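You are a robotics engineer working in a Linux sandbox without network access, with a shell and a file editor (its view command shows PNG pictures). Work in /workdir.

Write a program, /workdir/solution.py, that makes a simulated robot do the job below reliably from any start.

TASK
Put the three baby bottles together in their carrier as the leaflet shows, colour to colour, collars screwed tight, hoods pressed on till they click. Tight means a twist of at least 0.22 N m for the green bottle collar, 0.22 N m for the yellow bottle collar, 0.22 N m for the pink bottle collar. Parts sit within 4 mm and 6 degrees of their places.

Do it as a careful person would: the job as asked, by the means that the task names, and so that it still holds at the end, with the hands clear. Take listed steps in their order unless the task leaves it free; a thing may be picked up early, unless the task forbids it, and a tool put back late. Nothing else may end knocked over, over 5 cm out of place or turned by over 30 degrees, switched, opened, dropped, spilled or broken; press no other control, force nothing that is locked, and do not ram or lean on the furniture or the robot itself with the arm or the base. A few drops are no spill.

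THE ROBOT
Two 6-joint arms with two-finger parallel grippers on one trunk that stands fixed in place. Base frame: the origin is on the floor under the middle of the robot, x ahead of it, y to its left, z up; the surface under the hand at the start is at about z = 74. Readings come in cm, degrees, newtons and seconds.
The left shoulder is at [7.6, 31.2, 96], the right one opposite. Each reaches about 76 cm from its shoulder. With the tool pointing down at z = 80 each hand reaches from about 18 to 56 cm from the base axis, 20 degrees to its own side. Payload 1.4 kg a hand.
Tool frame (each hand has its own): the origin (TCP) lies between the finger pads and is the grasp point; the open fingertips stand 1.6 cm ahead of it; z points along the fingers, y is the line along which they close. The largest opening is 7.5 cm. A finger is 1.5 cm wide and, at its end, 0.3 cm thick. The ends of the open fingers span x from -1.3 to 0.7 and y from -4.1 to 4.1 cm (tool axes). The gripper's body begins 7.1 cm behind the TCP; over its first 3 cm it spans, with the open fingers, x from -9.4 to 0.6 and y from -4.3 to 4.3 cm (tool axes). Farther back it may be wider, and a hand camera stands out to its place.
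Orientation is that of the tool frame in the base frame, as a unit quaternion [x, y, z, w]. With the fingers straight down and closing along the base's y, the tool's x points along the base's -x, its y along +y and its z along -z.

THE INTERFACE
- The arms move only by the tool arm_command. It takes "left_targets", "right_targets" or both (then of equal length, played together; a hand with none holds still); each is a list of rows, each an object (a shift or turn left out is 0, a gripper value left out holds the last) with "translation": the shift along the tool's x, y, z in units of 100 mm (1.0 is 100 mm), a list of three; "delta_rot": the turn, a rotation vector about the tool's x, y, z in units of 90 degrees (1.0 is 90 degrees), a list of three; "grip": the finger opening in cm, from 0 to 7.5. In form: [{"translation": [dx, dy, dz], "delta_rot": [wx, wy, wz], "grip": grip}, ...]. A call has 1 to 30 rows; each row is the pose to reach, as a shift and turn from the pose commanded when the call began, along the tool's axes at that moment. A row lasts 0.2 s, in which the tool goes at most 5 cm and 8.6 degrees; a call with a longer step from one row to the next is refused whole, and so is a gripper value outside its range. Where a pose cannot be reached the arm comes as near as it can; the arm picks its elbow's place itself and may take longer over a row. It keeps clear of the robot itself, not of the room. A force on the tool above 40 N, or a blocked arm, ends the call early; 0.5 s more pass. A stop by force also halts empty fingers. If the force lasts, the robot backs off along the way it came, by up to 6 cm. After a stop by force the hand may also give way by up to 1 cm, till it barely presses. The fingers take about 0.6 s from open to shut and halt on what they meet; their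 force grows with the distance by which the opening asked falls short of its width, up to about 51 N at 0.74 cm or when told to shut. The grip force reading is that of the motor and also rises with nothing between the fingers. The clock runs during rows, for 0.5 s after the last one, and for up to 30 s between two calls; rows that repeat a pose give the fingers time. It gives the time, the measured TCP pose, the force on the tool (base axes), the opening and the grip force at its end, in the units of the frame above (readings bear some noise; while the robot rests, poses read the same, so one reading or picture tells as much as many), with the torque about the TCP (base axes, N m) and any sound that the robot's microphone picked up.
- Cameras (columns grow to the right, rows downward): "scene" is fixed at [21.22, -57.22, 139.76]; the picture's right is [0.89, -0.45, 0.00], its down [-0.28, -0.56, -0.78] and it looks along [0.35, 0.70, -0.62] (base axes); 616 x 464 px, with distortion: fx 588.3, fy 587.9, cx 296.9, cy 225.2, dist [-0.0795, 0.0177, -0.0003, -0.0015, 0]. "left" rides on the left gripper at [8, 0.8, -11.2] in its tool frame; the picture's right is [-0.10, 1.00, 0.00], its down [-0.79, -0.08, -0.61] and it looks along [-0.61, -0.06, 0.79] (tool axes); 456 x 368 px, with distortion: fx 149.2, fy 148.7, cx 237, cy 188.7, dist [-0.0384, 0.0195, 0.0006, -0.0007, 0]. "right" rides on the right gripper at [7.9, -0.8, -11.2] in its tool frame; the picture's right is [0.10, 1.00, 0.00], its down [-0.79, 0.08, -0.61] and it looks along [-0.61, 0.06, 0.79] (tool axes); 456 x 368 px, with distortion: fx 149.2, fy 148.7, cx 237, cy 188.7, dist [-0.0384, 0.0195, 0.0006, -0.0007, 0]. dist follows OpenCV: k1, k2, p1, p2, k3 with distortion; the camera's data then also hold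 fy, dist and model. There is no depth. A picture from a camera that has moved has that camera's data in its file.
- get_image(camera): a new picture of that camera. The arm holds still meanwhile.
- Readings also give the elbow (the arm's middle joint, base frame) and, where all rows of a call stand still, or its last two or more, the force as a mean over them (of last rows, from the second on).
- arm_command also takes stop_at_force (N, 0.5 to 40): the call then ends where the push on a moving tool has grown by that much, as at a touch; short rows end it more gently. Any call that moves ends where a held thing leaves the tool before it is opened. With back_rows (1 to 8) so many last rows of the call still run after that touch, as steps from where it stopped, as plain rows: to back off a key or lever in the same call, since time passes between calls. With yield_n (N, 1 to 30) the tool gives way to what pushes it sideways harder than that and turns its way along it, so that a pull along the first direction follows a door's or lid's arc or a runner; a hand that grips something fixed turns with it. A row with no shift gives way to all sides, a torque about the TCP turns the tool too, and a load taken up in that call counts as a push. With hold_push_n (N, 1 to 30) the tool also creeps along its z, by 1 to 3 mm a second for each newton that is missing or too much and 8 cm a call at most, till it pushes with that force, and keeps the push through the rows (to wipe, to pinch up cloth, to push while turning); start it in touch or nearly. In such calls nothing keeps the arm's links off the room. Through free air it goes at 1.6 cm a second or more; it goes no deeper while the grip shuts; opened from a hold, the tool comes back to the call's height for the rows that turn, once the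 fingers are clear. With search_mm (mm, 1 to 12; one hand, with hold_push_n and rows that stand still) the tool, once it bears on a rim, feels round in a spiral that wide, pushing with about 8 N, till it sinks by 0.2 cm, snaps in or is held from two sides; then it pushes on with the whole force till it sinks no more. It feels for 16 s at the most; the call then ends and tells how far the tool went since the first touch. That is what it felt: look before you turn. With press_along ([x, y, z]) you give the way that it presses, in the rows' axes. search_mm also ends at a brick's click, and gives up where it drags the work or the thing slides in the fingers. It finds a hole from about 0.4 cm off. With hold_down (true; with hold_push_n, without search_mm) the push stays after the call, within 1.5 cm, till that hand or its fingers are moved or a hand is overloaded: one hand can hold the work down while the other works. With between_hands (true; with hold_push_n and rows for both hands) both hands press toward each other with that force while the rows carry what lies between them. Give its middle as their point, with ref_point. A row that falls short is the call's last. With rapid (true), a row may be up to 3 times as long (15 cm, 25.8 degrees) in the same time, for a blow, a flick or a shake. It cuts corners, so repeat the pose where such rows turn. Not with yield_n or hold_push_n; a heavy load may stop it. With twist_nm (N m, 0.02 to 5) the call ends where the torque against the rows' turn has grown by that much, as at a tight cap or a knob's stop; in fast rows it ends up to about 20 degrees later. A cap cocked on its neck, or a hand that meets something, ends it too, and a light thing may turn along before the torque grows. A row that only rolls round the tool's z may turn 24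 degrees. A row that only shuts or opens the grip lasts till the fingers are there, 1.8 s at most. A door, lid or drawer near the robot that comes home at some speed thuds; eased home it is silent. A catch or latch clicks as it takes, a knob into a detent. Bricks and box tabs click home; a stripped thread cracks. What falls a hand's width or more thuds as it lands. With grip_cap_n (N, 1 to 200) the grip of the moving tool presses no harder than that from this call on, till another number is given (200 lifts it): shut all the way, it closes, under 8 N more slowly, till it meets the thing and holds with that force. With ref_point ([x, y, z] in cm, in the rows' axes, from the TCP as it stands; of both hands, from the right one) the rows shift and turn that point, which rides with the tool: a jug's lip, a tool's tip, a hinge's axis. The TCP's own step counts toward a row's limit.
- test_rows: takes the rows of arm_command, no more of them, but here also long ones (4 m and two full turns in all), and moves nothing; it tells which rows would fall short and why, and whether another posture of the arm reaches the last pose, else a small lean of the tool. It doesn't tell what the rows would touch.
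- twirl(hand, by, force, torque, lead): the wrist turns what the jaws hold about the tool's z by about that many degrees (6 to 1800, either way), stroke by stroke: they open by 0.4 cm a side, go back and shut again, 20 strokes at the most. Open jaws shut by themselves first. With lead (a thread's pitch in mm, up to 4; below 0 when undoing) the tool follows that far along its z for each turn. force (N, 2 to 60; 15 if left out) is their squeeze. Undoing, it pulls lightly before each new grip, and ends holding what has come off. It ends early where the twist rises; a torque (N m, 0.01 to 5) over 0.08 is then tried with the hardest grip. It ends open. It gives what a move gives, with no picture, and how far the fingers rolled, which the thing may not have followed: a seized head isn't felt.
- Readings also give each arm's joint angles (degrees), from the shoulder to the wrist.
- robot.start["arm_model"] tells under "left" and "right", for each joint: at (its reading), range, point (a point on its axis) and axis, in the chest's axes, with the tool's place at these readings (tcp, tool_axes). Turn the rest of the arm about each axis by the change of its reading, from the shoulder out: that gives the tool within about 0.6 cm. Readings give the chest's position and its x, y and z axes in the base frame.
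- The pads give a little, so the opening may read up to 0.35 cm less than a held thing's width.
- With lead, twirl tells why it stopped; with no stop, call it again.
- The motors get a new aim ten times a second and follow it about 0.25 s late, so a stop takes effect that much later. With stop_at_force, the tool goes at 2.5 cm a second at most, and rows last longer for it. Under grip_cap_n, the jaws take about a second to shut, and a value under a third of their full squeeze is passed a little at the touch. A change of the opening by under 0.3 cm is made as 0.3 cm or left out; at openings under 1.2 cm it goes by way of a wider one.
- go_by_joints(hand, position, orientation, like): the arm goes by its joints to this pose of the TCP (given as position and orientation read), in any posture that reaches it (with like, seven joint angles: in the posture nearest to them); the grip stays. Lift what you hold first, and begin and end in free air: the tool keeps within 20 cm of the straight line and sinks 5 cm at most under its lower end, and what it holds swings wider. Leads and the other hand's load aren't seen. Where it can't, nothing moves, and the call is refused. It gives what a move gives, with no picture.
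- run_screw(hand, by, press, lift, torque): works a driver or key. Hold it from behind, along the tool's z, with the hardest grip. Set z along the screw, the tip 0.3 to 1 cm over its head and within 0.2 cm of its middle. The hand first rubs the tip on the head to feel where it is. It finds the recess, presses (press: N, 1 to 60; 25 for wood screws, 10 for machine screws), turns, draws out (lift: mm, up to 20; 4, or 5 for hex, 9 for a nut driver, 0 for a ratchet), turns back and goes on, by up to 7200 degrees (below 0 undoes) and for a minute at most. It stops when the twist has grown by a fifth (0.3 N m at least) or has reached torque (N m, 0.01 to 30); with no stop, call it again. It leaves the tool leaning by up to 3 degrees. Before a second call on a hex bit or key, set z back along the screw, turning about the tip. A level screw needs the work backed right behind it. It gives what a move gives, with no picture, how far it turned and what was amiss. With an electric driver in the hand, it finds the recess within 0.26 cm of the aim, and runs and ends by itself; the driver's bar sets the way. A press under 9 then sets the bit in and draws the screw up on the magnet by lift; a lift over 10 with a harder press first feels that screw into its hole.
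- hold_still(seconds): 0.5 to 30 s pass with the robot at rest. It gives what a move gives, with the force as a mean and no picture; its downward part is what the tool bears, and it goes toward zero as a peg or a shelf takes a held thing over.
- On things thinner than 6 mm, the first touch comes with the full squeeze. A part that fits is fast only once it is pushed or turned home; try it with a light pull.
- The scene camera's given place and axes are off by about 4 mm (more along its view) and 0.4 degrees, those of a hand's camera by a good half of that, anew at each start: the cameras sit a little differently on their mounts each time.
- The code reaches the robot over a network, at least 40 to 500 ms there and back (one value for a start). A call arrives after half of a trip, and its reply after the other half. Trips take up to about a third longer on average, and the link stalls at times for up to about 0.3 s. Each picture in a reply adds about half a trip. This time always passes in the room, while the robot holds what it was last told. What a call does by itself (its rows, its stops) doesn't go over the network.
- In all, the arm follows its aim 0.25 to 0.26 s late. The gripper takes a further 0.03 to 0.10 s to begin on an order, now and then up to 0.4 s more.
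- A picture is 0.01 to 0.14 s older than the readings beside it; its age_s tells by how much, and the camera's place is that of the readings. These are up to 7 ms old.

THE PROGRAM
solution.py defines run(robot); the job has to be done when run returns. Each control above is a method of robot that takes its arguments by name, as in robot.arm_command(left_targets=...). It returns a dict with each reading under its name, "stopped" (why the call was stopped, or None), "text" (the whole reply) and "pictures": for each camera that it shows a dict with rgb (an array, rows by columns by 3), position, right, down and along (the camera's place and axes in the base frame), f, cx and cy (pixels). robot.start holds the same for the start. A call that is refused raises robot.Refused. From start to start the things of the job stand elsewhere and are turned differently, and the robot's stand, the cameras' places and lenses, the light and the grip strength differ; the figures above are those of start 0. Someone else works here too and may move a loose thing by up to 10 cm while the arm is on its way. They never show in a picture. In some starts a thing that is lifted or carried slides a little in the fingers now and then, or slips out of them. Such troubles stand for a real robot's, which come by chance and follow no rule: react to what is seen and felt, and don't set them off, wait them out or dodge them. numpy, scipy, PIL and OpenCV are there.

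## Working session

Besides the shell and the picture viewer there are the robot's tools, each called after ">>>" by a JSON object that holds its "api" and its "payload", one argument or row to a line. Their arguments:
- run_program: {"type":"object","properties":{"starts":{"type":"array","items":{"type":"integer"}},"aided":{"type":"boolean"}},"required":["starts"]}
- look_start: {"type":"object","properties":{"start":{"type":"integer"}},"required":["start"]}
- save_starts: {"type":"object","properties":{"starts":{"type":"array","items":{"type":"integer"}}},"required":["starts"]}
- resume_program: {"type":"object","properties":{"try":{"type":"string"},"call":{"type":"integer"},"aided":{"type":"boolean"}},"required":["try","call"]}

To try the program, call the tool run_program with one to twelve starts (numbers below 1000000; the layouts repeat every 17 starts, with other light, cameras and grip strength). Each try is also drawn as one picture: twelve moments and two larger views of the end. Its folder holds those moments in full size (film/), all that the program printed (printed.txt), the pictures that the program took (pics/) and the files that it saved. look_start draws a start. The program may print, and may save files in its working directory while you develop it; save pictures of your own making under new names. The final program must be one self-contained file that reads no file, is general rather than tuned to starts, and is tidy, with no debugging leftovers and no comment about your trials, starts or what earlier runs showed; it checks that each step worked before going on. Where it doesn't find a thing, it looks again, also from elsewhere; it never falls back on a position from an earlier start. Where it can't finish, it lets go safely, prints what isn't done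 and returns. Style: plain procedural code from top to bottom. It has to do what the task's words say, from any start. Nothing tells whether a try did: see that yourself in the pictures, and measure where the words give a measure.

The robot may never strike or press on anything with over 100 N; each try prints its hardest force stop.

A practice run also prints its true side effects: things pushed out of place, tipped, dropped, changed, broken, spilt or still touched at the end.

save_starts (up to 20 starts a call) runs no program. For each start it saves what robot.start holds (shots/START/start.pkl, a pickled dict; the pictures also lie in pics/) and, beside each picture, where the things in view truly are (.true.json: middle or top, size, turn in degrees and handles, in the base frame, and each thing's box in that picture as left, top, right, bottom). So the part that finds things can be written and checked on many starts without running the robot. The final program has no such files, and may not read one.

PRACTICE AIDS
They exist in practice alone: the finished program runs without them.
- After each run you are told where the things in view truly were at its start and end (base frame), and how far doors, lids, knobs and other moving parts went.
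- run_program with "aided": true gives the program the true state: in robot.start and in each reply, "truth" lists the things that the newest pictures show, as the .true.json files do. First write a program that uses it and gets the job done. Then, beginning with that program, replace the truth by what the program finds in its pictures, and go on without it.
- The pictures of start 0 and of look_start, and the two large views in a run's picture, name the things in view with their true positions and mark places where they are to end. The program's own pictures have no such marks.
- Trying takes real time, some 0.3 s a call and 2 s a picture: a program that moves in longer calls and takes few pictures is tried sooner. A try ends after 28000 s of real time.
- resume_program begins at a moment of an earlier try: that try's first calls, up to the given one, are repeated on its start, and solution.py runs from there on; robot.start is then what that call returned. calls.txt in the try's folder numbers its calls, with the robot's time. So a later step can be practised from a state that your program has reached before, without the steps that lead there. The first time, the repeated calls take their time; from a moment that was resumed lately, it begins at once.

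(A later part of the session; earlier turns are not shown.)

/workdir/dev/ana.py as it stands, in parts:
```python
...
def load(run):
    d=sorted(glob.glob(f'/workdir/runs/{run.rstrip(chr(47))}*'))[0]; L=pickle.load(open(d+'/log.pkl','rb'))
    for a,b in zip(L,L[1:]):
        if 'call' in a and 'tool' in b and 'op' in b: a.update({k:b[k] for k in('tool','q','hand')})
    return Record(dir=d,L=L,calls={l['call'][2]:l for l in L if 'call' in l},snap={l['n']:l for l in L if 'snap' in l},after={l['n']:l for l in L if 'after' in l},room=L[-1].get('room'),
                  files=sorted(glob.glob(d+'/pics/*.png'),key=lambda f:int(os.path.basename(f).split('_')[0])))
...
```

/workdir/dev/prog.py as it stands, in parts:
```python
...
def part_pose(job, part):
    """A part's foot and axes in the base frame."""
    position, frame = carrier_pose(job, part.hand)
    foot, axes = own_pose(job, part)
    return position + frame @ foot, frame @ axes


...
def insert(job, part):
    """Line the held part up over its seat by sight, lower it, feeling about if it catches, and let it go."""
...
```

View /workdir/runs/043_start28/film.png

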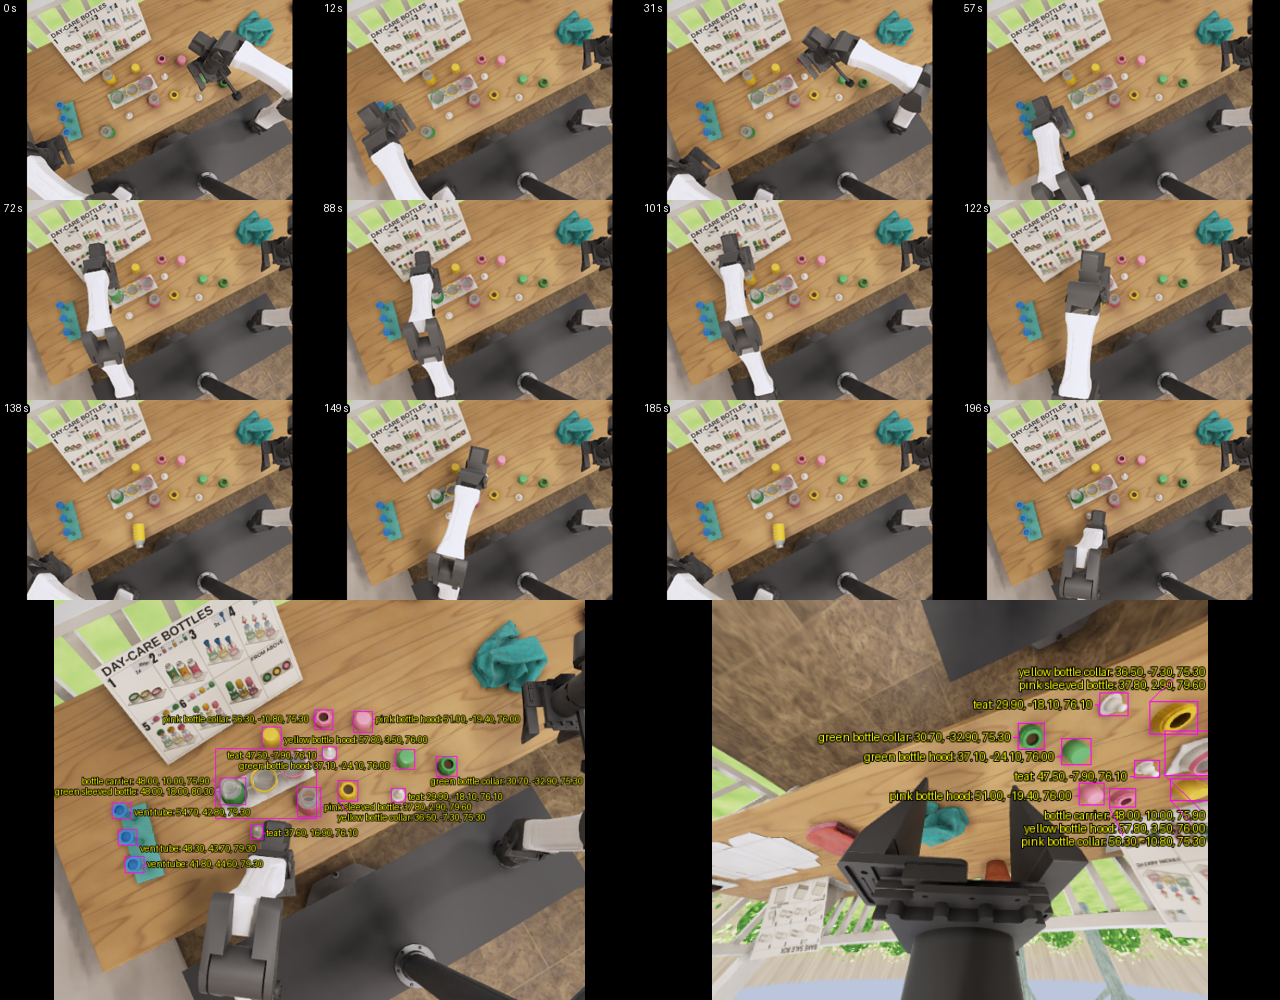

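```bash
cd /workdir; python3 dev/raw.py 043_start28 89 95 2>&1 | cut -c1-240; cat dev/raw.py; python3 - <<'E'
import cv2,numpy as np
ims=[cv2.resize(cv2.imread(f'/workdir/runs/043_start28/pics/{n}_left.png'),None,fx=1.5,fy=1.5,interpolation=cv2.INTER_CUBIC) for n in (115,117)]
cv2.imwrite('/workdir/view/a.png',np.hstack(ims))
E
grep -h -A12 '"yellow sl' shots/*/pics/000_scene.true.json | head -40
```

```text
89 travel r 21 tr [ 28.48 -29.78  -1.58] rot [ 3.7  1.3 65. ] g None  t 184.8 p [23.46, -43.05, 98.99] F [3.2, -2.3, 2.4] op 7.51 0.0 
90 travel l 15 tr [ 12.81 -21.82  16.75] rot [ 1.   4.9 47.7] g 5.6  t 188.4 p [22.03, 18.83, 82.16] F [-0.4, -0.8, 1.6] op 5.58 0.1 
91 get_image {'camera': 'left'}
Traceback (most recent call last):
  File "/workdir/dev/raw.py", line 8, in <module>
    print(n,l['ctx'][-1][:7],h[0],len(rows),'tr',10*np.array(rows[-1]['translation']),'rot',(90*np.array(rows[-1]['delta_rot'])).round(1),'g',rows[-1].get('grip'),o or '','t',l['time_s'],'p',l[h+'_position'],'F',l[h+'_wrist_force'],'op',l[h
            ~~~~~~~~^^^^
IndexError: list index out of range
import sys; sys.path.insert(0,'/workdir/dev')
from ana import *
R=load(sys.argv[1])
for n in range(int(sys.argv[2]),int(sys.argv[3])+1):
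    l=R.calls[n]; nm,k,_=l['call']
    if nm!='arm_command': print(n,nm,k); continue
    h='left' if 'left_targets' in k else 'right'; rows=k[h+'_targets']; o={a:b for a,b in k.items() if 'targets' not in a}
    print(n,l['ctx'][-1][:7],h[0],len(rows),'tr',10*np.array(rows[-1]['translation']),'rot',(90*np.array(rows[-1]['delta_rot'])).round(1),'g',rows[-1].get('grip'),o or '','t',l['time_s'],'p',l[h+'_position'],'F',l[h+'_wrist_force'],'op',l[h+'_opening'],l[h+'_grip_force'],l['stopped'] or '')
{"time_s": 0.0, "things": [{"name": "bottle carrier", "centre": [46.8, 16.7, 75.9], "size": [24.5, 8.2, 3.8], "yaw": -94.0, "tilt": 0, "foot_top_z": [74.0, 77.8], "box": [227, 212, 284, 292]}, {"name": "green sleeved bottle", "centre": [30.2, 36.8, 79.6], "size": [5.4, 5.4, 11.2], "yaw": 136.0, "tilt": 0, "foot_top_z": [74.0, 85.2], "box": [89, 147, 127, 211]}, {"name": "vent tube", "centre": [44.0, 54.0, 79.3], "size": [3.5, 3.5, 9.0], "yaw": -124.0, "tilt": 0, "foot_top_z": [74.8, 83.8], "box": [143, 98, 161, 124]}, {"name": "teat", "centre": [70.2, -11.4, 76.1], "size": [3.5, 3.5, 4.2], "yaw": -161.0, "tilt": 0, "foot_top_z": [74.0, 78.2], "box": [436, 281, 459, 309]}, {"name": "yellow sleeved bottle", "centre": [34.9, 24.6, 79.6], "size": [5.4, 5.4, 11.2], "yaw": 127.0, "tilt": 0, "foot_top_z": [74.0, 85.2], "box": [132, 178, 170, 242]}, {"name": "vent tube", "centre": [49.4, 50.3, 79.3], "size": [3.5, 3.5, 9.0], "yaw": -124.0, "tilt": 0, "foot_top_z": [74.8, 83.8], "box": [174, 100, 191, 127]}, {"name": "teat", "centre": [43.9, -8.4, 76.1], "size": [3.5, 3.5, 4.2], "yaw": -168.0, "tilt": 0, "foot_top_z": [74.0, 78.2], "box": [272, 328, 297, 358]}, {"name": "pink sleeved bottle", "centre": [45.5, 34.2, 79.6], "size": [5.4, 5.4, 11.2], "yaw": 1.0, "tilt": 0, "foot_top_z": [74.0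, 85.2], "box": [175, 133, 198, 181]}, {"name": "vent tube", "centre": [54.8, 46.7, 79.3], "size": [3.5, 3.5, 9.0], "yaw": -124.0, "tilt": 0, "foot_top_z": [74.8, 83.8]}, {"name": "teat", "centre": [57.9, 15.2, 76.1], "size": [3.5, 3.5, 4.2], "yaw": 32.0, "tilt": 0, "foot_top_z": [74.0, 78.2], "box": [291, 207, 307, 231]}, {"name": "green bottle collar", "centre": [59.4, 7.8, 75.3], "size": [4.7, 4.7, 2.6], "yaw": 24.0, "tilt": 0, "foot_top_z": [74.0, 76.6], "box": [312, 230, 339, 258]}, {"name": "green bottle hood", "centre": [36.4, 4.2, 76.0], "size": [4.6, 4.6, 4.0], "yaw": -42.0, "tilt": 0, "foot_top_z": [74.0, 78.0], "box": [187, 282, 218, 319]}, {"name": "yellow bottle collar", "centre": [35.6, 13.7, 75.3], "size": [4.7, 4.7, 2.6], "yaw": 121.0, "tilt": 0, "foot_top_z": [74.0, 76.6], "box": [162, 251, 193, 281]}, {"name": "yellow bottle hood", "centre": [32.0, -8.0, 76.0], "size": [4.6, 4.6, 4.0], "yaw": -63.0, "tilt": 0, "foot_top_z": [74.0, 78.0], "box": [184, 349, 220, 393]}, {"name": "pink bottle collar", "centre": [59.4, -11.5, 75.3], "size": [4.7, 4.7, 2.6], "yaw": -70.0, "tilt": 0, "foot_top_z": [74.0, 76.6], "box": [372, 305, 406, 339]}, {"name": "pink bottle hood", "centre": [58.1, -2.9, 76.0], "size": [4.6, 4.6, 4.0], "yaw": 66.0, "tilt": 0, "foot_top_z": [74.0, 78.0], "box": [336, 267, 366, 303]}]}
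--
{"time_s": 0.0, "things": [{"name": "bottle carrier", "centre": [42.8, 2.8, 75.9], "size": [24.5, 8.2, 3.8], "yaw": -83.0, "tilt": 0, "foot_top_z": [74.0, 77.8], "box": [272, 170, 335, 207]}, {"name": "green sleeved bottle", "centre": [25.2, 27.3, 79.6], "size": [5.4, 5.4, 11.2], "yaw": -7.0, "tilt": 0, "foot_top_z": [74.0, 85.2], "box": [142, 243, 173, 268]}, {"name": "vent tube", "centre": [33.3, 29.8, 79.3], "size": [3.5, 3.5, 9.0], "yaw": -90.0, "tilt": 0, "foot_top_z": [74.8, 83.8]}, {"name": "teat", "centre": [25.4, 4.4, 76.1], "size": [3.5, 3.5, 4.2], "yaw": 5.0, "tilt": 0, "foot_top_z": [74.0, 78.2], "box": [257, 257, 272, 273]}, {"name": "yellow sleeved bottle", "centre": [23.0, 16.6, 79.6], "size": [5.4, 5.4, 11.2], "yaw": 94.0, "tilt": 0, "foot_top_z": [74.0, 85.2], "box": [188, 252, 220, 282]}, {"name": "vent tube", "centre": [39.8, 29.8, 79.3], "size": [3.5, 3.5, 9.0], "yaw": -90.0, "tilt": 0, "foot_top_z": [74.8, 83.8], "box": [140, 170, 157, 188]}, {"name": "teat", "centre": [30.6, -34.3, 76.1], "size": [3.5, 3.5, 4.2], "yaw": -47.0, "tilt": 0, "foot_top_z": [74.0, 78.2], "box": [434, 250, 449, 265]}, {"name": "pink sleeved bottle", "centre": [31.4, 16.1, 79.6], "size": [5.4, 5.4, 11.2], "yaw": 139.0, "tilt": 0, "foot_top_z": [74.0, 85.2], "box": [196, 215, 226, 245]}, {"name": "vent tube", "centre": [46.3, 29.8, 79.3], "size": [3.5, 3.5, 9.0], "yaw": -90.0, "tilt": 0, "foot_top_z": [74.8, 83.8], "box": [145, 141, 162, 160]}, {"name": "teat", "centre": [54.1, 8.9, 76.1], "size": [3.5, 3.5, 4.2], "yaw": 173.0, "tilt": 0, "foot_top_z": [74.0, 78.2], "box": [250, 132, 266, 146]}, {"name": "green bottle collar", "centre": [64.1, -30.1, 75.3], "size": [4.7, 4.7, 2.6], "yaw": -81.0, "tilt": 0, "foot_top_z": [74.0, 76.6], "box": [417, 105, 439, 127]}, {"name":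 "green bottle hood", "centre": [30.6, -24.5, 76.0], "size": [4.6, 4.6, 4.0], "yaw": 22.0, "tilt": 0, "foot_top_z": [74.0, 78.0], "box": [387, 241, 410, 264]}, {"name": "yellow bottle collar", "centre": [32.5, -4.8, 75.3], "size": [4.7, 4.7, 2.6], "yaw": -117.0, "tilt": 0, "foot_top_z": [74.0, 76.6], "box": [299, 225, 320, 248]}, {"name": "yellow bottle hood", "centre": [56.7, -4.6, 76.0], "size": [4.6, 4.6, 4.0], "yaw": 32.0, "tilt": 0, "foot_top_z": [74.0, 78.0], "box": [307, 122, 328, 145]}, {"name": "pink bottle collar", "centre": [44.4, -29.7, 75.3], "size": [4.7, 4.7, 2.6], "yaw": 9.0, "tilt": 0, "foot_top_z": [74.0, 76.6], "box": [412, 184, 435, 206]}, {"name": "pink bottle hood", "centre": [24.4, -14.0, 76.0], "size": [4.6, 4.6, 4.0], "yaw": -140.0, "tilt": 0, "foot_top_z": [74.0, 78.0], "box": [337, 265, 359, 287]}]}
--
{"time_s": 0.0, "things": [{"name": "bottle carrier", "centre": [52.4, 21.4, 75.9], "size": [24.5, 8.2, 3.8], "yaw": -102.0, "tilt": 0, "foot_top_z": [74.0, 77.8], "box": [226, 188, 320, 269]}, {"name": "green sleeved bottle", "centre": [46.4, 44.6, 79.6], "size": [5.4, 5.4, 11.2], "yaw": -172.0, "tilt": 0, "foot_top_z": [74.0, 85.2], "box": [217, 296, 243, 322]}, {"name": "vent tube", "centre": [33.7, 57.3, 79.3], "size": [3.5, 3.5, 9.0], "yaw": -90.0, "tilt": 0, "foot_top_z": [74.8, 83.8], "box": [227, 379, 244, 396]}, {"name": "teat", "centre": [41.3, 22.8, 76.1], "size": [3.5, 3.5, 4.2], "yaw": -61.0, "tilt": 0, "foot_top_z": [74.0, 78.2], "box": [298, 251, 311, 265]}, {"name": "yellow sleeved bottle", "centre": [39.5, 31.9, 79.6], "size": [5.4, 5.4, 11.2], "yaw": -179.0, "tilt": 0, "foot_top_z": [74.0, 85.2], "box": [275, 272, 299, 301]}, {"name": "vent tube", "centre": [40.2, 57.3, 79.3], "size": [3.5, 3.5, 9.0], "yaw": -90.0, "tilt": 0, "foot_top_z":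 [74.8, 83.8], "box": [204, 360, 221, 377]}, {"name": "teat", "centre": [42.3, -20.8, 76.1], "size": [3.5, 3.5, 4.2], "yaw": 136.0, "tilt": 0, "foot_top_z": [74.0, 78.2], "box": [393, 127, 406, 140]}, {"name": "pink sleeved bottle", "centre": [58.9, 44.9, 79.6], "size": [5.4, 5.4, 11.2], "yaw": -112.0, "tilt": 0, "foot_top_z": [74.0, 85.2], "box": [176, 265, 204, 294]}, {"name": "vent tube", "centre": [46.7, 57.3, 79.3], "size": [3.5, 3.5, 9.0], "yaw": -90.0, "tilt": 0, "foot_top_z": [74.8, 83.8], "box": [182, 341, 198, 358]}, {"name": "teat", "centre": [50.6, -20.3, 76.1], "size": [3.5, 3.5, 4.2], "yaw": 7.0, "tilt": 0, "foot_top_z": [74.0, 78.2], "box": [367, 111, 380, 125]}, {"name": "green bottle collar", "centre": [63.7, 11.2, 75.3], "size": [4.7, 4.7, 2.6], "yaw": 113.0, "tilt": 0, "foot_top_z": [74.0, 76.6], "box": [256, 164, 273, 183]}, {"name": "green bottle hood", "centre": [37.4, 1.1, 76.0], "size": [4.6, 4.6, 4.0], "yaw": 8.0, "tilt": 0, "foot_top_z": [74.0, 78.0], "box": [358, 192, 378, 212]}, {"name": "yellow bottle collar", "centre": [63.6, -4.5, 75.3], "size": [4.7, 4.7, 2.6], "yaw": 40.0, "tilt": 0, "foot_top_z": [74.0, 76.6], "box": [292, 123, 310, 142]}, {"name": "yellow bottle hood", "centre": [40.2, 10.3, 76.0], "size": [4.6, 4.6, 4.0], "yaw": -178.0, "tilt": 0, "foot_top_z": [74.0, 78.0], "box": [329, 211, 347, 232]}, {"name": "pink bottle collar", "centre": [32.7, 13.5, 75.3], "size": [4.7, 4.7, 2.6], "yaw": 77.0, "tilt": 0, "foot_top_z": [74.0, 76.6], "box": [344, 239, 364, 259]}, {"name": "pink bottle hood", "centre": [53.6, -10.2, 76.0], "size": [4.6, 4.6, 4.0], "yaw": 113.0, "tilt": 0, "foot_top_z": [74.0, 78.0], "box": [335, 126, 352, 147]}]}
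--
{"time_s": 0.0, "things": [{"name": "bottle carrier", "centre": [48.0, 10.0, 75.9], "size": [24.5, 8.2, 3.8], "yaw": -90.0, "tilt": 0, "foot_top_z": [74.0, 77.8], "box": [302, 166, 363, 246]}, {"name": "green sleeved bottle", "centre": [34.3, 28.9, 79.6], "size": [5.4, 5.4, 11.2], "yaw": 122.0, "tilt": 0, "foot_top_z": [74.0, 85.2], "box": [247, 135, 269, 172]}, {"name": "vent tube", "centre": [41.8, 44.6, 79.3], "size": [3.5, 3.5, 9.0], "yaw": -98.0, "tilt": 0, "foot_top_z": [74.8, 83.8]}, {"name": "teat", "centre": [47.5, -7.9, 76.1], "size": [3.5, 3.5, 4.2], "yaw": 147.0, "tilt": 0, "foot_top_z": [74.0, 78.2], "box": [341, 248, 359, 269]}, {"name": "yellow sleeved bottle", "centre": [58.3, 17.3, 79.6], "size": [5.4, 5.4, 11.2], "yaw": 59.0, "tilt": 0, "foot_top_z": [74.0, 85.2], "box": [353, 140, 379, 190]}, {"name": "vent tube", "centre": [48.3, 43.7, 79.3], "size": [3.5, 3.5, 9.0], "yaw": -98.0, "tilt": 0, "foot_top_z": [74.8, 83.8]}, {"name": "teat", "centre": [37.6, 16.9, 76.1], "size": [3.5, 3.5, 4.2], "yaw": 48.0, "tilt": 0, "foot_top_z": [74.0, 78.2]}, {"name": "pink sleeved bottle", "centre": [37.8, 2.9, 79.6], "size": [5.4, 5.4, 11.2], "yaw": 119.0, "tilt": 0, "foot_top_z": [74.0, 85.2], "box": [278, 201, 305, 242]}, {"name": "vent tube", "centre": [54.7, 42.8, 79.3], "size": [3.5, 3.5, 9.0], "yaw": -98.0, "tilt": 0, "foot_top_z": [74.8, 83.8], "box": [321, 102, 333, 118]}, {"name": "teat", "centre": [29.9, -18.1, 76.1], "size": [3.5, 3.5, 4.2], "yaw": 139.0, "tilt": 0, "foot_top_z": [74.0, 78.2], "box": [260, 303, 279, 326]}, {"name": "green bottle collar", "centre": [30.7, -32.9, 75.3], "size": [4.7, 4.7, 2.6], "yaw": -167.0, "tilt": 0, "foot_top_z": [74.0, 76.6], "box": [273, 374, 304, 408]}, {"name": "green bottle hood", "centre": [37.1, -24.1, 76.0],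 "size": [4.6, 4.6, 4.0], "yaw": -99.0, "tilt": 0, "foot_top_z": [74.0, 78.0], "box": [303, 319, 330, 352]}, {"name": "yellow bottle collar", "centre": [36.5, -7.3, 75.3], "size": [4.7, 4.7, 2.6], "yaw": -148.0, "tilt": 0, "foot_top_z": [74.0, 76.6], "box": [283, 254, 307, 279]}, {"name": "yellow bottle hood", "centre": [57.8, 3.5, 76.0], "size": [4.6, 4.6, 4.0], "yaw": -152.0, "tilt": 0, "foot_top_z": [74.0, 78.0], "box": [369, 202, 391, 228]}, {"name": "pink bottle collar", "centre": [56.3, -10.8, 75.3], "size": [4.7, 4.7, 2.6], "yaw": -127.0, "tilt": 0, "foot_top_z": [74.0, 76.6], "box": [383, 253, 409, 278]}, {"name": "pink bottle hood", "centre": [51.0, -19.4, 76.0], "size": [4.6, 4.6, 4.0], "yaw": 164.0, "tilt": 0, "foot_top_z": [74.0, 78.0], "box": [372, 286, 399, 317]}]}
--
{"time_s": 0.0, "things": [{"name": "bottle carrier", "centre": [53.0, 10.0, 75.9], "size": [24.5, 8.2, 3.8], "yaw": -90.0, "tilt": 0, "foot_top_z": [74.0, 77.8], "box": [193, 174, 307, 272]}, {"name": "green sleeved bottle", "centre": [63.1, 20.4, 79.6], "size": [5.4, 5.4, 11.2], "yaw": -131.0, "tilt": 0, "foot_top_z": [74.0, 85.2], "box": [162, 190, 195, 227]}, {"name": "vent tube", "centre": [47.1, 40.2, 79.3], "size": [3.5, 3.5, 9.0], "yaw": -63.0, "tilt": 0, "foot_top_z": [74.8, 83.8], "box": [124, 319, 145, 339]}, {"name": "teat", "centre": [42.2, 10.1, 76.1], "size": [3.5, 3.5, 4.2], "yaw": 36.0, "tilt": 0, "foot_top_z": [74.0, 78.2], "box": [272, 254, 289, 270]}, {"name": "yellow sleeved bottle", "centre": [36.6, 28.1, 79.6], "size": [5.4, 5.4, 11.2], "yaw": -119.0, "tilt": 0, "foot_top_z": [74.0, 85.2], "box": [207, 320, 240, 351]}, {"name": "vent tube", "centre": [52.9, 43.2, 79.3], "size": [3.5, 3.5, 9.0], "yaw": -63.0, "tilt": 0, "foot_top_z": [74.8, 83.8], "box": [94, 304, 115, 323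]}, {"name": "teat", "centre": [61.0, 10.8, 76.1], "size": [3.5, 3.5, 4.2], "yaw": 92.0, "tilt": 0, "foot_top_z": [74.0, 78.2], "box": [217, 187, 234, 203]}, {"name": "pink sleeved bottle", "centre": [42.9, 2.1, 79.6], "size": [5.4, 5.4, 11.2], "yaw": 56.0, "tilt": 0, "foot_top_z": [74.0, 85.2], "box": [296, 214, 323, 249]}, {"name": "vent tube", "centre": [58.7, 46.2, 79.3], "size": [3.5, 3.5, 9.0], "yaw": -63.0, "tilt": 0, "foot_top_z": [74.8, 83.8], "box": [65, 290, 87, 308]}, {"name": "teat", "centre": [46.2, -27.0, 76.1], "size": [3.5, 3.5, 4.2], "yaw": -89.0, "tilt": 0, "foot_top_z": [74.0, 78.2]}, {"name": "green bottle collar", "centre": [52.2, -34.1, 75.3], "size": [4.7, 4.7, 2.6], "yaw": 155.0, "tilt": 0, "foot_top_z": [74.0, 76.6], "box": [403, 97, 419, 103]}, {"name": "green bottle hood", "centre": [60.6, -24.8, 76.0], "size": [4.6, 4.6, 4.0], "yaw": -2.0, "tilt": 0, "foot_top_z": [74.0, 78.0], "box": [344, 91, 365, 116]}, {"name": "yellow bottle collar", "centre": [43.3, 17.2, 75.3], "size": [4.7, 4.7, 2.6], "yaw": -5.0, "tilt": 0, "foot_top_z": [74.0, 76.6], "box": [238, 266, 262, 290]}, {"name": "yellow bottle hood", "centre": [47.1, -9.0, 76.0], "size": [4.6, 4.6, 4.0], "yaw": -3.0, "tilt": 0, "foot_top_z": [74.0, 78.0], "box": [327, 177, 349, 202]}, {"name": "pink bottle collar", "centre": [38.9, -10.2, 75.3], "size": [4.7, 4.7, 2.6], "yaw": -11.0, "tilt": 0, "foot_top_z": [74.0, 76.6], "box": [355, 204, 378, 228]}, {"name": "pink bottle hood", "centre": [42.0, -20.5, 76.0], "size": [4.6, 4.6, 4.0], "yaw": 101.0, "tilt": 0, "foot_top_z": [74.0, 78.0]}]}
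--
{"time_s": 0.0, "things": [{"name": "bottle carrier", "centre": [46.1, 16.6, 75.9], "size": [24.5, 8.2, 3.8], "yaw": -85.0, "tilt": 0, "foot_top_z": [74.0, 77.8], "box": [203, 206, 334, 276]}, {"name": "green sleeved bottle", "centre": [26.9, 34.1, 79.6], "size": [5.4, 5.4, 11.2], "yaw": 56.0, "tilt": 0, "foot_top_z": [74.0, 85.2], "box": [112, 238, 151, 293]}, {"name": "vent tube", "centre": [37.5, 45.5, 79.3], "size": [3.5, 3.5, 9.0], "yaw": -90.0, "tilt": 0, "foot_top_z": [74.8, 83.8], "box": [101, 182, 121, 208]}, {"name": "teat", "centre": [58.0, -19.7, 76.1], "size": [3.5, 3.5, 4.2], "yaw": 152.0, "tilt": 0, "foot_top_z": [74.0, 78.2], "box": [457, 251, 476, 273]}, {"name": "yellow sleeved bottle", "centre": [56.1, 57.8, 79.6], "size": [5.4, 5.4, 11.2], "yaw": -157.0, "tilt": 0, "foot_top_z": [74.0, 85.2]}, {"name": "vent tube", "centre": [44.0, 45.5, 79.3], "size": [3.5, 3.5, 9.0], "yaw": -90.0, "tilt": 0, "foot_top_z": [74.8, 83.8], "box": [123, 170, 140, 186]}, {"name": "teat", "centre": [43.3, -0.3, 76.1], "size": [3.5, 3.5, 4.2], "yaw": -134.0, "tilt": 0, "foot_top_z": [74.0, 78.2], "box": [332, 271, 352, 293]}, {"name": "pink sleeved bottle", "centre": [56.4, 36.0, 79.6], "size": [5.4, 5.4, 11.2], "yaw": -72.0, "tilt": 0, "foot_top_z": [74.0, 85.2], "box": [194, 132, 224, 184]}, {"name": "vent tube", "centre": [50.5, 45.5, 79.3], "size": [3.5, 3.5, 9.0], "yaw": -90.0, "tilt": 0, "foot_top_z": [74.8, 83.8]}, {"name": "teat", "centre": [57.2, 11.1, 76.1], "size": [3.5, 3.5, 4.2], "yaw": 173.0, "tilt": 0, "foot_top_z": [74.0, 78.2], "box": [310, 198, 327, 218]}, {"name": "green bottle collar", "centre": [41.4, -15.7, 75.3], "size": [4.7, 4.7, 2.6], "yaw": 171.0, "tilt": 0, "foot_top_z": [74.0, 76.6], "box": [404, 310, 432, 339]}, {"name": "green bottle hood",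 "centre": [52.6, -10.8, 76.0], "size": [4.6, 4.6, 4.0], "yaw": 167.0, "tilt": 0, "foot_top_z": [74.0, 78.0], "box": [400, 250, 427, 280]}, {"name": "yellow bottle collar", "centre": [33.0, 18.1, 75.3], "size": [4.7, 4.7, 2.6], "yaw": -171.0, "tilt": 0, "foot_top_z": [74.0, 76.6], "box": [214, 274, 240, 302]}, {"name": "yellow bottle hood", "centre": [53.4, -29.8, 76.0], "size": [4.6, 4.6, 4.0], "yaw": 70.0, "tilt": 0, "foot_top_z": [74.0, 78.0], "box": [506, 285, 527, 316]}, {"name": "pink bottle collar", "centre": [30.9, -15.2, 75.3], "size": [4.7, 4.7, 2.6], "yaw": 92.0, "tilt": 0, "foot_top_z": [74.0, 76.6], "box": [379, 357, 409, 389]}, {"name": "pink bottle hood", "centre": [35.7, 5.2, 76.0], "size": [4.6, 4.6, 4.0], "yaw": 100.0, "tilt": 0, "foot_top_z": [74.0, 78.0], "box": [284, 286, 309, 317]}]}
< truncated lines 28-41 >
...t_top_z": [74.0, 85.2], "box": [193, 233, 226, 269]}, {"name": "vent tube", "centre": [32.3, 43.2, 79.3], "size": [3.5, 3.5, 9.0], "yaw": -88.0, "tilt": 0, "foot_top_z": [74.8, 83.8], "box": [196, 325, 216, 345]}, {"name": "teat", "centre": [23.6, 21.1, 76.1], "size": [3.5, 3.5, 4.2], "yaw": -151.0, "tilt": 0, "foot_top_z": [74.0, 78.2], "box": [304, 262, 321, 279]}, {"name": "yellow sleeved bottle", "centre": [39.2, 54.4, 79.6], "size": [5.4, 5.4, 11.2], "yaw": -145.0, "tilt": 0, "foot_top_z": [74.0, 85.2], "box": [125, 352, 166, 384]}, {"name": "vent tube", "centre": [38.8, 43.4, 79.3], "size": [3.5, 3.5, 9.0], "yaw": -88.0, "tilt": 0, "foot_top_z": [74.8, 83.8], "box": [167, 306, 187, 326]}, {"name": "teat", "centre": [61.8, -8.8, 76.1], "size": [3.5, 3.5, 4.2], "yaw": -8.0, "tilt": 0, "foot_top_z": [74.0, 78.2], "box": [233, 64, 249, 81]}, {"name": "pink sleeved bottle", "centre": [52.6, 24.3, 79.6], "size": [5.4, 5.4, 11.2], "yaw": -79.0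, "tilt": 0, "foot_top_z": [74.0, 85.2], "box": [166, 182, 200, 222]}, {"name": "vent tube", "centre": [45.3, 43.6, 79.3], "size": [3.5, 3.5, 9.0], "yaw": -88.0, "tilt": 0, "foot_top_z": [74.8, 83.8], "box": [138, 288, 158, 307]}, {"name": "teat", "centre": [32.2, 30.2, 76.1], "size": [3.5, 3.5, 4.2], "yaw": -74.0, "tilt": 0, "foot_top_z": [74.0, 78.2], "box": [243, 277, 261, 294]}, {"name": "green bottle collar", "centre": [48.8, -15.3, 75.3], "size": [4.7, 4.7, 2.6], "yaw": -100.0, "tilt": 0, "foot_top_z": [74.0, 76.6], "box": [293, 68, 314, 91]}, {"name": "green bottle hood", "centre": [35.0, -2.7, 76.0], "size": [4.6, 4.6, 4.0], "yaw": -145.0, "tilt": 0, "foot_top_z": [74.0, 78.0], "box": [316, 138, 337, 163]}, {"name": "yellow bottle collar", "centre": [20.7, 3.0, 75.3], "size": [4.7, 4.7, 2.6], "yaw": 40.0, "tilt": 0, "foot_top_z": [74.0, 76.6], "box": [359, 194, 383, 215]}, {"name": "yellow bottle hood", "centre": [32.3, -12.5, 76.0], "size": [4.6, 4.6, 4.0], "yaw": -61.0, "tilt": 0, "foot_top_z": [74.0, 78.0], "box": [349, 117, 371, 135]}, {"name": "pink bottle collar", "centre": [48.5, -1.7, 75.3], "size": [4.7, 4.7, 2.6], "yaw": -27.0, "tilt": 0, "foot_top_z": [74.0, 76.6], "box": [267, 113, 283, 131]}, {"name": "pink bottle hood", "centre": [24.3, -20.8, 76.0], "size": [4.6, 4.6, 4.0], "yaw": -176.0, "tilt": 0, "foot_top_z": [74.0, 78.0], "box": [399, 100, 421, 125]}]}
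--
{"time_s": 0.0, "things": [{"name": "bottle carrier", "centre": [51.7, 7.7, 75.9], "size": [24.5, 8.2, 3.8], "yaw": -92.0, "tilt": 0, "foot_top_z": [74.0, 77.8], "box": [238, 198, 333, 233]}, {"name": "green sleeved bottle", "centre": [57.8, 29.5, 79.6], "size": [5.4, 5.4, 11.2], "yaw": 159.0, "tilt": 0, "foot_top_z": [74.0, 85.2], "box": [185, 180, 210, 210]}, {"name": "vent tube", "centre": [45.2, 39.9, 79.3], "size": [3.5, 3.5, 9.0], "yaw": -97.0, "tilt": 0, "foot_top_z": [74.8, 83.8], "box": [145, 234, 161, 249]}, {"name": "teat", "centre": [41.2, -7.1, 76.1], "size": [3.5, 3.5, 4.2], "yaw": 108.0, "tilt": 0, "foot_top_z": [74.0, 78.2], "box": [340, 244, 354, 257]}, {"name": "yellow sleeved bottle", "centre": [35.6, 47.1, 79.6], "size": [5.4, 5.4, 11.2], "yaw": 34.0, "tilt": 0, "foot_top_z": [74.0, 85.2], "box": [121, 273, 144, 300]}, {"name": "vent tube", "centre": [51.6, 39.2, 79.3], "size": [3.5, 3.5, 9.0], "yaw": -97.0, "tilt": 0, "foot_top_z": [74.8, 83.8], "box": [148, 208, 163, 223]}, {"name": "teat", "centre": [31.9, 16.3, 76.1], "size": [3.5, 3.5, 4.2], "yaw": -101.0, "tilt": 0, "foot_top_z": [74.0, 78.2], "box": [250, 288, 264, 302]}, {"name": "pink sleeved bottle", "centre": [38.8, 24.5, 79.6], "size": [5.4, 5.4, 11.2], "yaw": 75.0, "tilt": 0, "foot_top_z": [74.0, 85.2], "box": [207, 252, 233, 280]}, {"name": "vent tube", "centre": [58.1, 38.4, 79.3], "size": [3.5, 3.5, 9.0], "yaw": -97.0, "tilt": 0, "foot_top_z": [74.8, 83.8], "box": [150, 183, 165, 198]}, {"name": "teat", "centre": [60.7, -7.6, 76.1], "size": [3.5, 3.5, 4.2], "yaw": 120.0, "tilt": 0, "foot_top_z": [74.0, 78.2], "box": [334, 172, 347, 185]}, {"name": "green bottle collar", "centre": [50.8, -9.5, 75.3], "size": [4.7, 4.7, 2.6], "yaw": -55.0, "tilt": 0, "foot_top_z": [74.0, 76.6], "box":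 [343, 203, 362, 223]}, {"name": "green bottle hood", "centre": [35.8, -14.9, 76.0], "size": [4.6, 4.6, 4.0], "yaw": -37.0, "tilt": 0, "foot_top_z": [74.0, 78.0], "box": [371, 258, 391, 278]}, {"name": "yellow bottle collar", "centre": [45.9, -30.4, 75.3], "size": [4.7, 4.7, 2.6], "yaw": -162.0, "tilt": 0, "foot_top_z": [74.0, 76.6]}, {"name": "yellow bottle hood", "centre": [39.4, 0.3, 76.0], "size": [4.6, 4.6, 4.0], "yaw": 159.0, "tilt": 0, "foot_top_z": [74.0, 78.0], "box": [309, 249, 327, 269]}, {"name": "pink bottle collar", "centre": [39.5, 11.6, 75.3], "size": [4.7, 4.7, 2.6], "yaw": -177.0, "tilt": 0, "foot_top_z": [74.0, 76.6], "box": [264, 253, 283, 273]}, {"name": "pink bottle hood", "centre": [64.1, -36.3, 76.0], "size": [4.6, 4.6, 4.0], "yaw": -78.0, "tilt": 0, "foot_top_z": [74.0, 78.0], "box": [438, 147, 457, 164]}]}
--
{"time_s": 0.0, "things": [{"name": "bottle carrier", "centre": [53.0, 10.0, 75.9], "size": [24.5, 8.2, 3.8], "yaw": -90.0, "tilt": 0, "foot_top_z": [74.0, 77.8], "box": [212, 164, 328, 250]}, {"name": "green sleeved bottle", "centre": [38.1, 32.1, 79.6], "size": [5.4, 5.4, 11.2], "yaw": -151.0, "tilt": 0, "foot_top_z": [74.0, 85.2], "box": [217, 302, 251, 340]}, {"name": "vent tube", "centre": [49.5, 38.5, 79.3], "size": [3.5, 3.5, 9.0], "yaw": -107.0, "tilt": 0, "foot_top_z": [74.8, 83.8], "box": [150, 281, 170, 302]}, {"name": "teat", "centre": [34.8, 19.1, 76.1], "size": [3.5, 3.5, 4.2], "yaw": -100.0, "tilt": 0, "foot_top_z": [74.0, 78.2], "box": [290, 283, 308, 300]}, {"name": "yellow sleeved bottle", "centre": [46.5, 53.3, 79.6], "size": [5.4, 5.4, 11.2], "yaw": 154.0, "tilt": 0, "foot_top_z": [74.0, 85.2], "box": [88, 349, 133, 385]}, {"name": "vent tube", "centre": [55.7, 36.6, 79.3], "size": [3.5, 3.5, 9.0], "yaw": -107.0, "tilt":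 0, "foot_top_z": [74.8, 83.8], "box": [137, 249, 157, 270]}, {"name": "teat", "centre": [67.4, -17.8, 76.1], "size": [3.5, 3.5, 4.2], "yaw": -175.0, "tilt": 0, "foot_top_z": [74.0, 78.2], "box": [313, 64, 329, 82]}, {"name": "pink sleeved bottle", "centre": [62.7, 23.7, 79.6], "size": [5.4, 5.4, 11.2], "yaw": -89.0, "tilt": 0, "foot_top_z": [74.0, 85.2], "box": [167, 176, 201, 219]}, {"name": "vent tube", "centre": [62.0, 34.7, 79.3], "size": [3.5, 3.5, 9.0], "yaw": -107.0, "tilt": 0, "foot_top_z": [74.8, 83.8], "box": [125, 219, 145, 240]}, {"name": "teat", "centre": [63.6, 10.5, 76.1], "size": [3.5, 3.5, 4.2], "yaw": 88.0, "tilt": 0, "foot_top_z": [74.0, 78.2], "box": [227, 153, 243, 171]}, {"name": "green bottle collar", "centre": [38.2, 5.0, 75.3], "size": [4.7, 4.7, 2.6], "yaw": 7.0, "tilt": 0, "foot_top_z": [74.0, 76.6], "box": [340, 218, 353, 235]}, {"name": "green bottle hood", "centre": [62.7, 3.1, 76.0], "size": [4.6, 4.6, 4.0], "yaw": -113.0, "tilt": 0, "foot_top_z": [74.0, 78.0]}, {"name": "yellow bottle collar", "centre": [42.1, -11.0, 75.3], "size": [4.7, 4.7, 2.6], "yaw": -4.0, "tilt": 0, "foot_top_z": [74.0, 76.6], "box": [370, 156, 394, 180]}, {"name": "yellow bottle hood", "centre": [50.7, -19.9, 76.0], "size": [4.6, 4.6, 4.0], "yaw": 115.0, "tilt": 0, "foot_top_z": [74.0, 78.0], "box": [370, 102, 392, 128]}, {"name": "pink bottle collar", "centre": [57.1, -9.3, 75.3], "size": [4.7, 4.7, 2.6], "yaw": 73.0, "tilt": 0, "foot_top_z": [74.0, 76.6], "box": [314, 114, 338, 138]}, {"name": "pink bottle hood", "centre": [40.0, -3.6, 76.0], "size": [4.6, 4.6, 4.0], "yaw": -45.0, "tilt": 0, "foot_top_z": [74.0, 78.0], "box": [352, 183, 377, 210]}]}
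--
{"time_s": 0.0, "things": [{"name": "bottle carrier", "centre": [56.4, 11.4, 75.9], "size": [24.5, 8.2, 3.8], "yaw": -90.0, "tilt": 0, "foot_top_z": [74.0, 77.8], "box": [311, 170, 380, 257]}, {"name": "green sleeved bottle", "centre": [33.5, 30.7, 79.6], "size": [5.4, 5.4, 11.2], "yaw": 161.0, "tilt": 0, "foot_top_z": [74.0, 85.2], "box": [220, 149, 243, 190]}, {"name": "vent tube", "centre": [45.2, 38.0, 79.3], "size": [3.5, 3.5, 9.0], "yaw": -84.0, "tilt": 0, "foot_top_z": [74.8, 83.8], "box": [258, 120, 272, 139]}, {"name": "teat", "centre": [45.2, 9.6, 76.1], "size": [3.5, 3.5, 4.2], "yaw": 28.0, "tilt": 0, "foot_top_z": [74.0, 78.2]}, {"name": "yellow sleeved bottle", "centre": [42.6, 22.7, 79.6], "size": [5.4, 5.4, 11.2], "yaw": 0.0, "tilt": 0, "foot_top_z": [74.0, 85.2], "box": [265, 162, 286, 190]}, {"name": "vent tube", "centre": [51.6, 38.7, 79.3], "size": [3.5, 3.5, 9.0], "yaw": -84.0, "tilt": 0, "foot_top_z": [74.8, 83.8], "box": [281, 112, 294, 131]}, {"name": "teat", "centre": [42.7, -14.2, 76.1], "size": [3.5, 3.5, 4.2], "yaw": 134.0, "tilt": 0, "foot_top_z": [74.0, 78.2], "box": [325, 310, 341, 327]}, {"name": "pink sleeved bottle", "centre": [48.9, 49.6, 79.6], "size": [5.4, 5.4, 11.2], "yaw": 67.0, "tilt": 0, "foot_top_z": [74.0, 85.2], "box": [254, 83, 275, 122]}, {"name": "vent tube", "centre": [58.1, 39.3, 79.3], "size": [3.5, 3.5, 9.0], "yaw": -84.0, "tilt": 0, "foot_top_z": [74.8, 83.8], "box": [304, 104, 317, 124]}, {"name": "teat", "centre": [39.9, -26.4, 76.1], "size": [3.5, 3.5, 4.2], "yaw": 40.0, "tilt": 0, "foot_top_z": [74.0, 78.2], "box": [335, 364, 351, 382]}, {"name": "green bottle collar", "centre": [60.5, -5.7, 75.3], "size": [4.7, 4.7, 2.6], "yaw": 177.0, "tilt": 0, "foot_top_z": [74.0, 76.6], "box": [378, 252, 400, 273]}, {"name":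 "green bottle hood", "centre": [66.1, -16.4, 76.0], "size": [4.6, 4.6, 4.0], "yaw": -23.0, "tilt": 0, "foot_top_z": [74.0, 78.0], "box": [421, 280, 443, 304]}, {"name": "yellow bottle collar", "centre": [34.2, 8.7, 75.3], "size": [4.7, 4.7, 2.6], "yaw": 35.0, "tilt": 0, "foot_top_z": [74.0, 76.6]}, {"name": "yellow bottle hood", "centre": [55.1, -27.1, 76.0], "size": [4.6, 4.6, 4.0], "yaw": -167.0, "tilt": 0, "foot_top_z": [74.0, 78.0], "box": [399, 337, 422, 362]}, {"name": "pink bottle collar", "centre": [43.6, -2.6, 75.3], "size": [4.7, 4.7, 2.6], "yaw": -178.0, "tilt": 0, "foot_top_z": [74.0, 76.6], "box": [307, 267, 328, 280]}, {"name": "pink bottle hood", "centre": [52.5, -9.2, 76.0], "size": [4.6, 4.6, 4.0], "yaw": -85.0, "tilt": 0, "foot_top_z": [74.0, 78.0], "box": [354, 273, 375, 296]}]}
--
{"time_s": 0.0, "things": [{"name": "bottle carrier", "centre": [37.8, 9.8, 75.9], "size": [24.5, 8.2, 3.8], "yaw": -180.0, "tilt": 0, "foot_top_z": [74.0, 77.8], "box": [258, 185, 319, 223]}, {"name": "green sleeved bottle", "centre": [48.7, 37.0, 79.6], "size": [5.4, 5.4, 11.2], "yaw": 129.0, "tilt": 0, "foot_top_z": [74.0, 85.2], "box": [283, 119, 299, 151]}, {"name": "vent tube", "centre": [26.0, 31.6, 79.3], "size": [3.5, 3.5, 9.0], "yaw": -73.0, "tilt": 0, "foot_top_z": [74.8, 83.8], "box": [230, 148, 240, 164]}, {"name": "teat", "centre": [20.2, -27.5, 76.1], "size": [3.5, 3.5, 4.2], "yaw": -165.0, "tilt": 0, "foot_top_z": [74.0, 78.2], "box": [278, 299, 290, 313]}, {"name": "yellow sleeved bottle", "centre": [27.6, 21.1, 79.6], "size": [5.4, 5.4, 11.2], "yaw": -44.0, "tilt": 0, "foot_top_z": [74.0, 85.2], "box": [243, 164, 257, 173]}, {"name": "vent tube", "centre": [32.2, 33.5, 79.3], "size": [3.5, 3.5, 9.0], "yaw": -73.0, "tilt": 0, "foot_top_z": [74.8, 83.8], "box":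 [246, 140, 255, 155]}, {"name": "teat", "centre": [44.2, -4.6, 76.1], "size": [3.5, 3.5, 4.2], "yaw": 71.0, "tilt": 0, "foot_top_z": [74.0, 78.2]}, {"name": "pink sleeved bottle", "centre": [31.0, 48.0, 79.6], "size": [5.4, 5.4, 11.2], "yaw": 20.0, "tilt": 0, "foot_top_z": [74.0, 85.2], "box": [227, 114, 243, 145]}, {"name": "vent tube", "centre": [38.4, 35.4, 79.3], "size": [3.5, 3.5, 9.0], "yaw": -73.0, "tilt": 0, "foot_top_z": [74.8, 83.8], "box": [260, 132, 270, 147]}, {"name": "teat", "centre": [22.7, -0.9, 76.1], "size": [3.5, 3.5, 4.2], "yaw": -159.0, "tilt": 0, "foot_top_z": [74.0, 78.2], "box": [254, 231, 266, 244]}, {"name": "green bottle collar", "centre": [48.8, -13.6, 75.3], "size": [4.7, 4.7, 2.6], "yaw": 14.0, "tilt": 0, "foot_top_z": [74.0, 76.6], "box": [344, 235, 359, 250]}, {"name": "green bottle hood", "centre": [34.6, -18.8, 76.0], "size": [4.6, 4.6, 4.0], "yaw": -147.0, "tilt": 0, "foot_top_z": [74.0, 78.0], "box": [309, 258, 324, 276]}, {"name": "yellow bottle collar", "centre": [20.8, -38.7, 75.3], "size": [4.7, 4.7, 2.6], "yaw": -141.0, "tilt": 0, "foot_top_z": [74.0, 76.6], "box": [292, 328, 309, 346]}, {"name": "yellow bottle hood", "centre": [50.3, -28.3, 76.0], "size": [4.6, 4.6, 4.0], "yaw": 97.0, "tilt": 0, "foot_top_z": [74.0, 78.0], "box": [369, 266, 385, 284]}, {"name": "pink bottle collar", "centre": [53.8, -38.8, 75.3], "size": [4.7, 4.7, 2.6], "yaw": -110.0, "tilt": 0, "foot_top_z": [74.0, 76.6], "box": [396, 291, 412, 307]}, {"name": "pink bottle hood", "centre": [33.0, -40.1, 76.0], "size": [4.6, 4.6, 4.0], "yaw": 91.0, "tilt": 0, "foot_top_z": [74.0, 78.0], "box": [334, 315, 351, 335]}]}
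```

View /workdir/view/a.png

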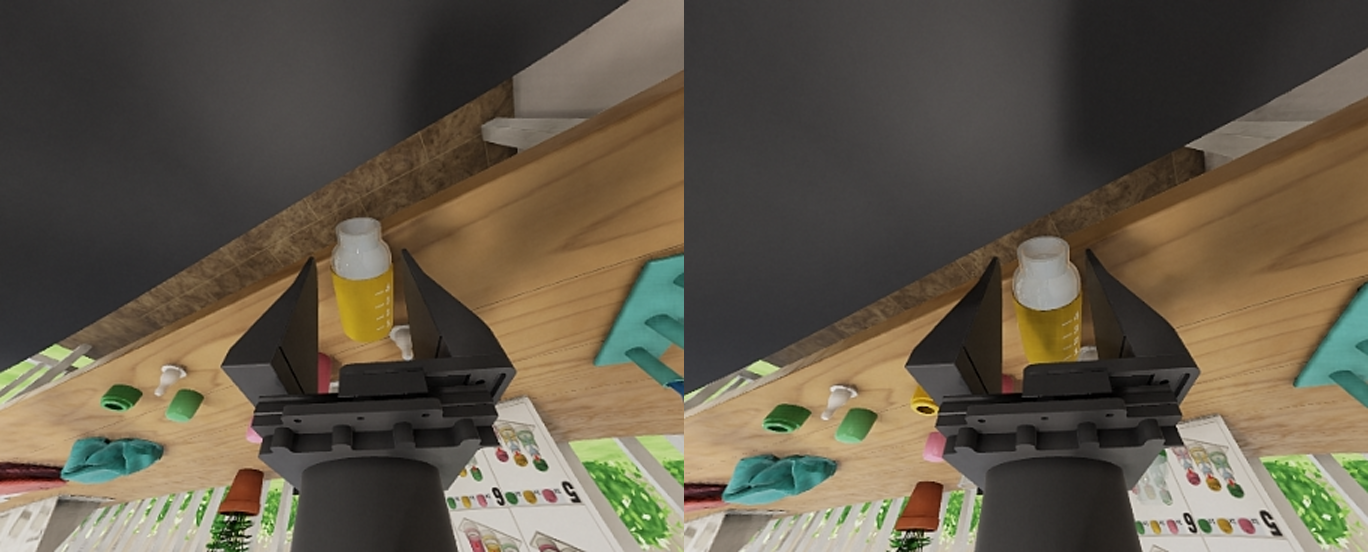

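```bash
cd /workdir; sed -i "s/l\['ctx'\]\[-1\]\[:7\]/(l['ctx'] or ['-'])[-1][:7]/" dev/raw.py; python3 dev/raw.py 043_start28 90 95 2>&1 | cut -c1-240; python3 - <<'E'
import sys; sys.path.insert(0,'/workdir/dev')
from ana import *
R=load('043_start28')
print([t for t in R.calls[93]['truth'] if t['name'].startswith('yellow sl')])
job=pickle.loads(R.after[93]['after'])
for p in job.parts:
    if p.kind=='bottle' and p.colour=='yellow': f,a=part_pose(job,p); print(f,a[:,2],f+10.2*a[:,2])
print(R.calls[94].get('tool'))
E
```

```text
90 travel l 15 tr [ 12.81 -21.82  16.75] rot [ 1.   4.9 47.7] g 5.6  t 188.4 p [22.03, 18.83, 82.16] F [-0.4, -0.8, 1.6] op 5.58 0.1 
91 get_image {'camera': 'left'}
92 - l 11 tr [0.03 0.08 2.97] rot [-0.6 -0.1 -0.1] g None  t 191.4 p [21.67, 18.83, 79.16] F [0.5, 0.8, 3.8] op 5.58 0.1 
93 get_image {'camera': 'left'}
94 settle l 9 tr [-0.17  0.02  2.03] rot [-0.4 -0.1  0.1] g None  t 194.0 p [21.76, 18.81, 77.17] F [1.0, 0.2, 2.5] op 5.58 0.1 
95 - l 2 tr [0. 0. 0.] rot [0. 0. 0.] g 0.0 {'grip_cap_n': 8} t 196.0 p [21.49, 19.23, 77.3] F [-0.8, 1.0, 1.7] op 3.2 1.1 stopped in row 1 (left hand): the force on the tool passed its limit at 40 N (the readings are from after the stop); 
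[{'name': 'yellow sleeved bottle', 'centre': [26.5, 16.8, 76.7], 'size': [5.4, 5.4, 11.2], 'yaw': 67.0, 'tilt': 90, 'foot_top_z': [72.9, 80.5]}]
[32.44 14.45 76.73] [-0.92  0.38  0.  ] [23.01 18.36 76.74]
(array([22.5 , 18.52, 76.9 ]), array([[-0.92,  0.39,  0.  ],
       [ 0.39,  0.92, -0.  ],
       [-0.  , -0.  , -1.  ]]))
```

```bash
cd /workdir; cp -r src old/src_043; grep -n "GRIP\[" src/*.py | cut -c1-170; cat dev/sub.py; cat dev/sol_dev.py; cat mk.sh
```

```text
src/b_est.py:140:        effect[0, 4], effect[1, 3] = np.radians(GRIP[part.kind].height) * np.array([-1, 1])
src/f_look.py:28:    pivot, rotation = part.origin + GRIP[part.kind].height * part.frame[:, 2], turn([0, angle, 0])
src/g_plan.py:95:    grip, found = GRIP[part.kind], {}
src/g_plan.py:107:    return grips(job, part, foot, axes, cylinders, GRIP[part.kind].lift, styles, part.kind != 'vent' or not is_upright(axes))
src/g_plan.py:154:    around, lift, upright = obstacles(job, [part, part.over]), GRIP[part.kind].lift, is_upright(part_pose(job, part)[1])
src/g_plan.py:181:    grip, cylinders, strokes = GRIP['collar'], obstacles(job, [bottle]), []
src/h_task.py:5:    height = GRIP[part.kind].height
src/h_task.py:49:        miss += GRIP['vent'].height * (own_axes[:, 2] - axes[:, 2])
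src/h_task.py:80:    stance, grip, place = plan.stance, GRIP[part.kind], part_pose(job, part)[0]
src/h_task.py:129:    hand, grip = part.hand, GRIP[part.kind]
src/h_task.py:157:    hand, target, seat, width = part.hand, part.target, SEAT[part.kind], GRIP[part.kind].width
src/h_task.py:201:    hand, arm, width = stroke.hand, job.arms[stroke.hand], GRIP['collar'].width
src/h_task.py:284:        set_fingers(job, hand, 0, GRIP[load.kind].force)
def sub(f,a,b,n=1):
    f='/workdir/src/'+f if '/' not in f else f
    s=open(f).read(); assert s.count(a)>=1,('missing',f,a); assert n==0 or s.count(a)==n,('count',s.count(a),a); open(f,'w').write(s.replace(a,b))
import sys; sys.path.insert(0,'/workdir/dev')
from wrap import run
cd /workdir; cat src/*.py > dev/final.py
python3 - <<'PY'
s=open('/workdir/dev/final.py').read()
a='return Record(piece=piece, rows=rows,'; assert a in s
s=s.replace(a,'return Record(piece=piece, points=points, normals=normals, scale=scale, rows=rows,')
import re
s,n=re.subn(r'(\n( +)for i, j in zip\(\*linear_sum_assignment[^\n]*\n)',r'\1\2    group[i].score = table[i, j]\n',s); assert n==1
open('/workdir/dev/prog.py','w').write(s)
PY
```

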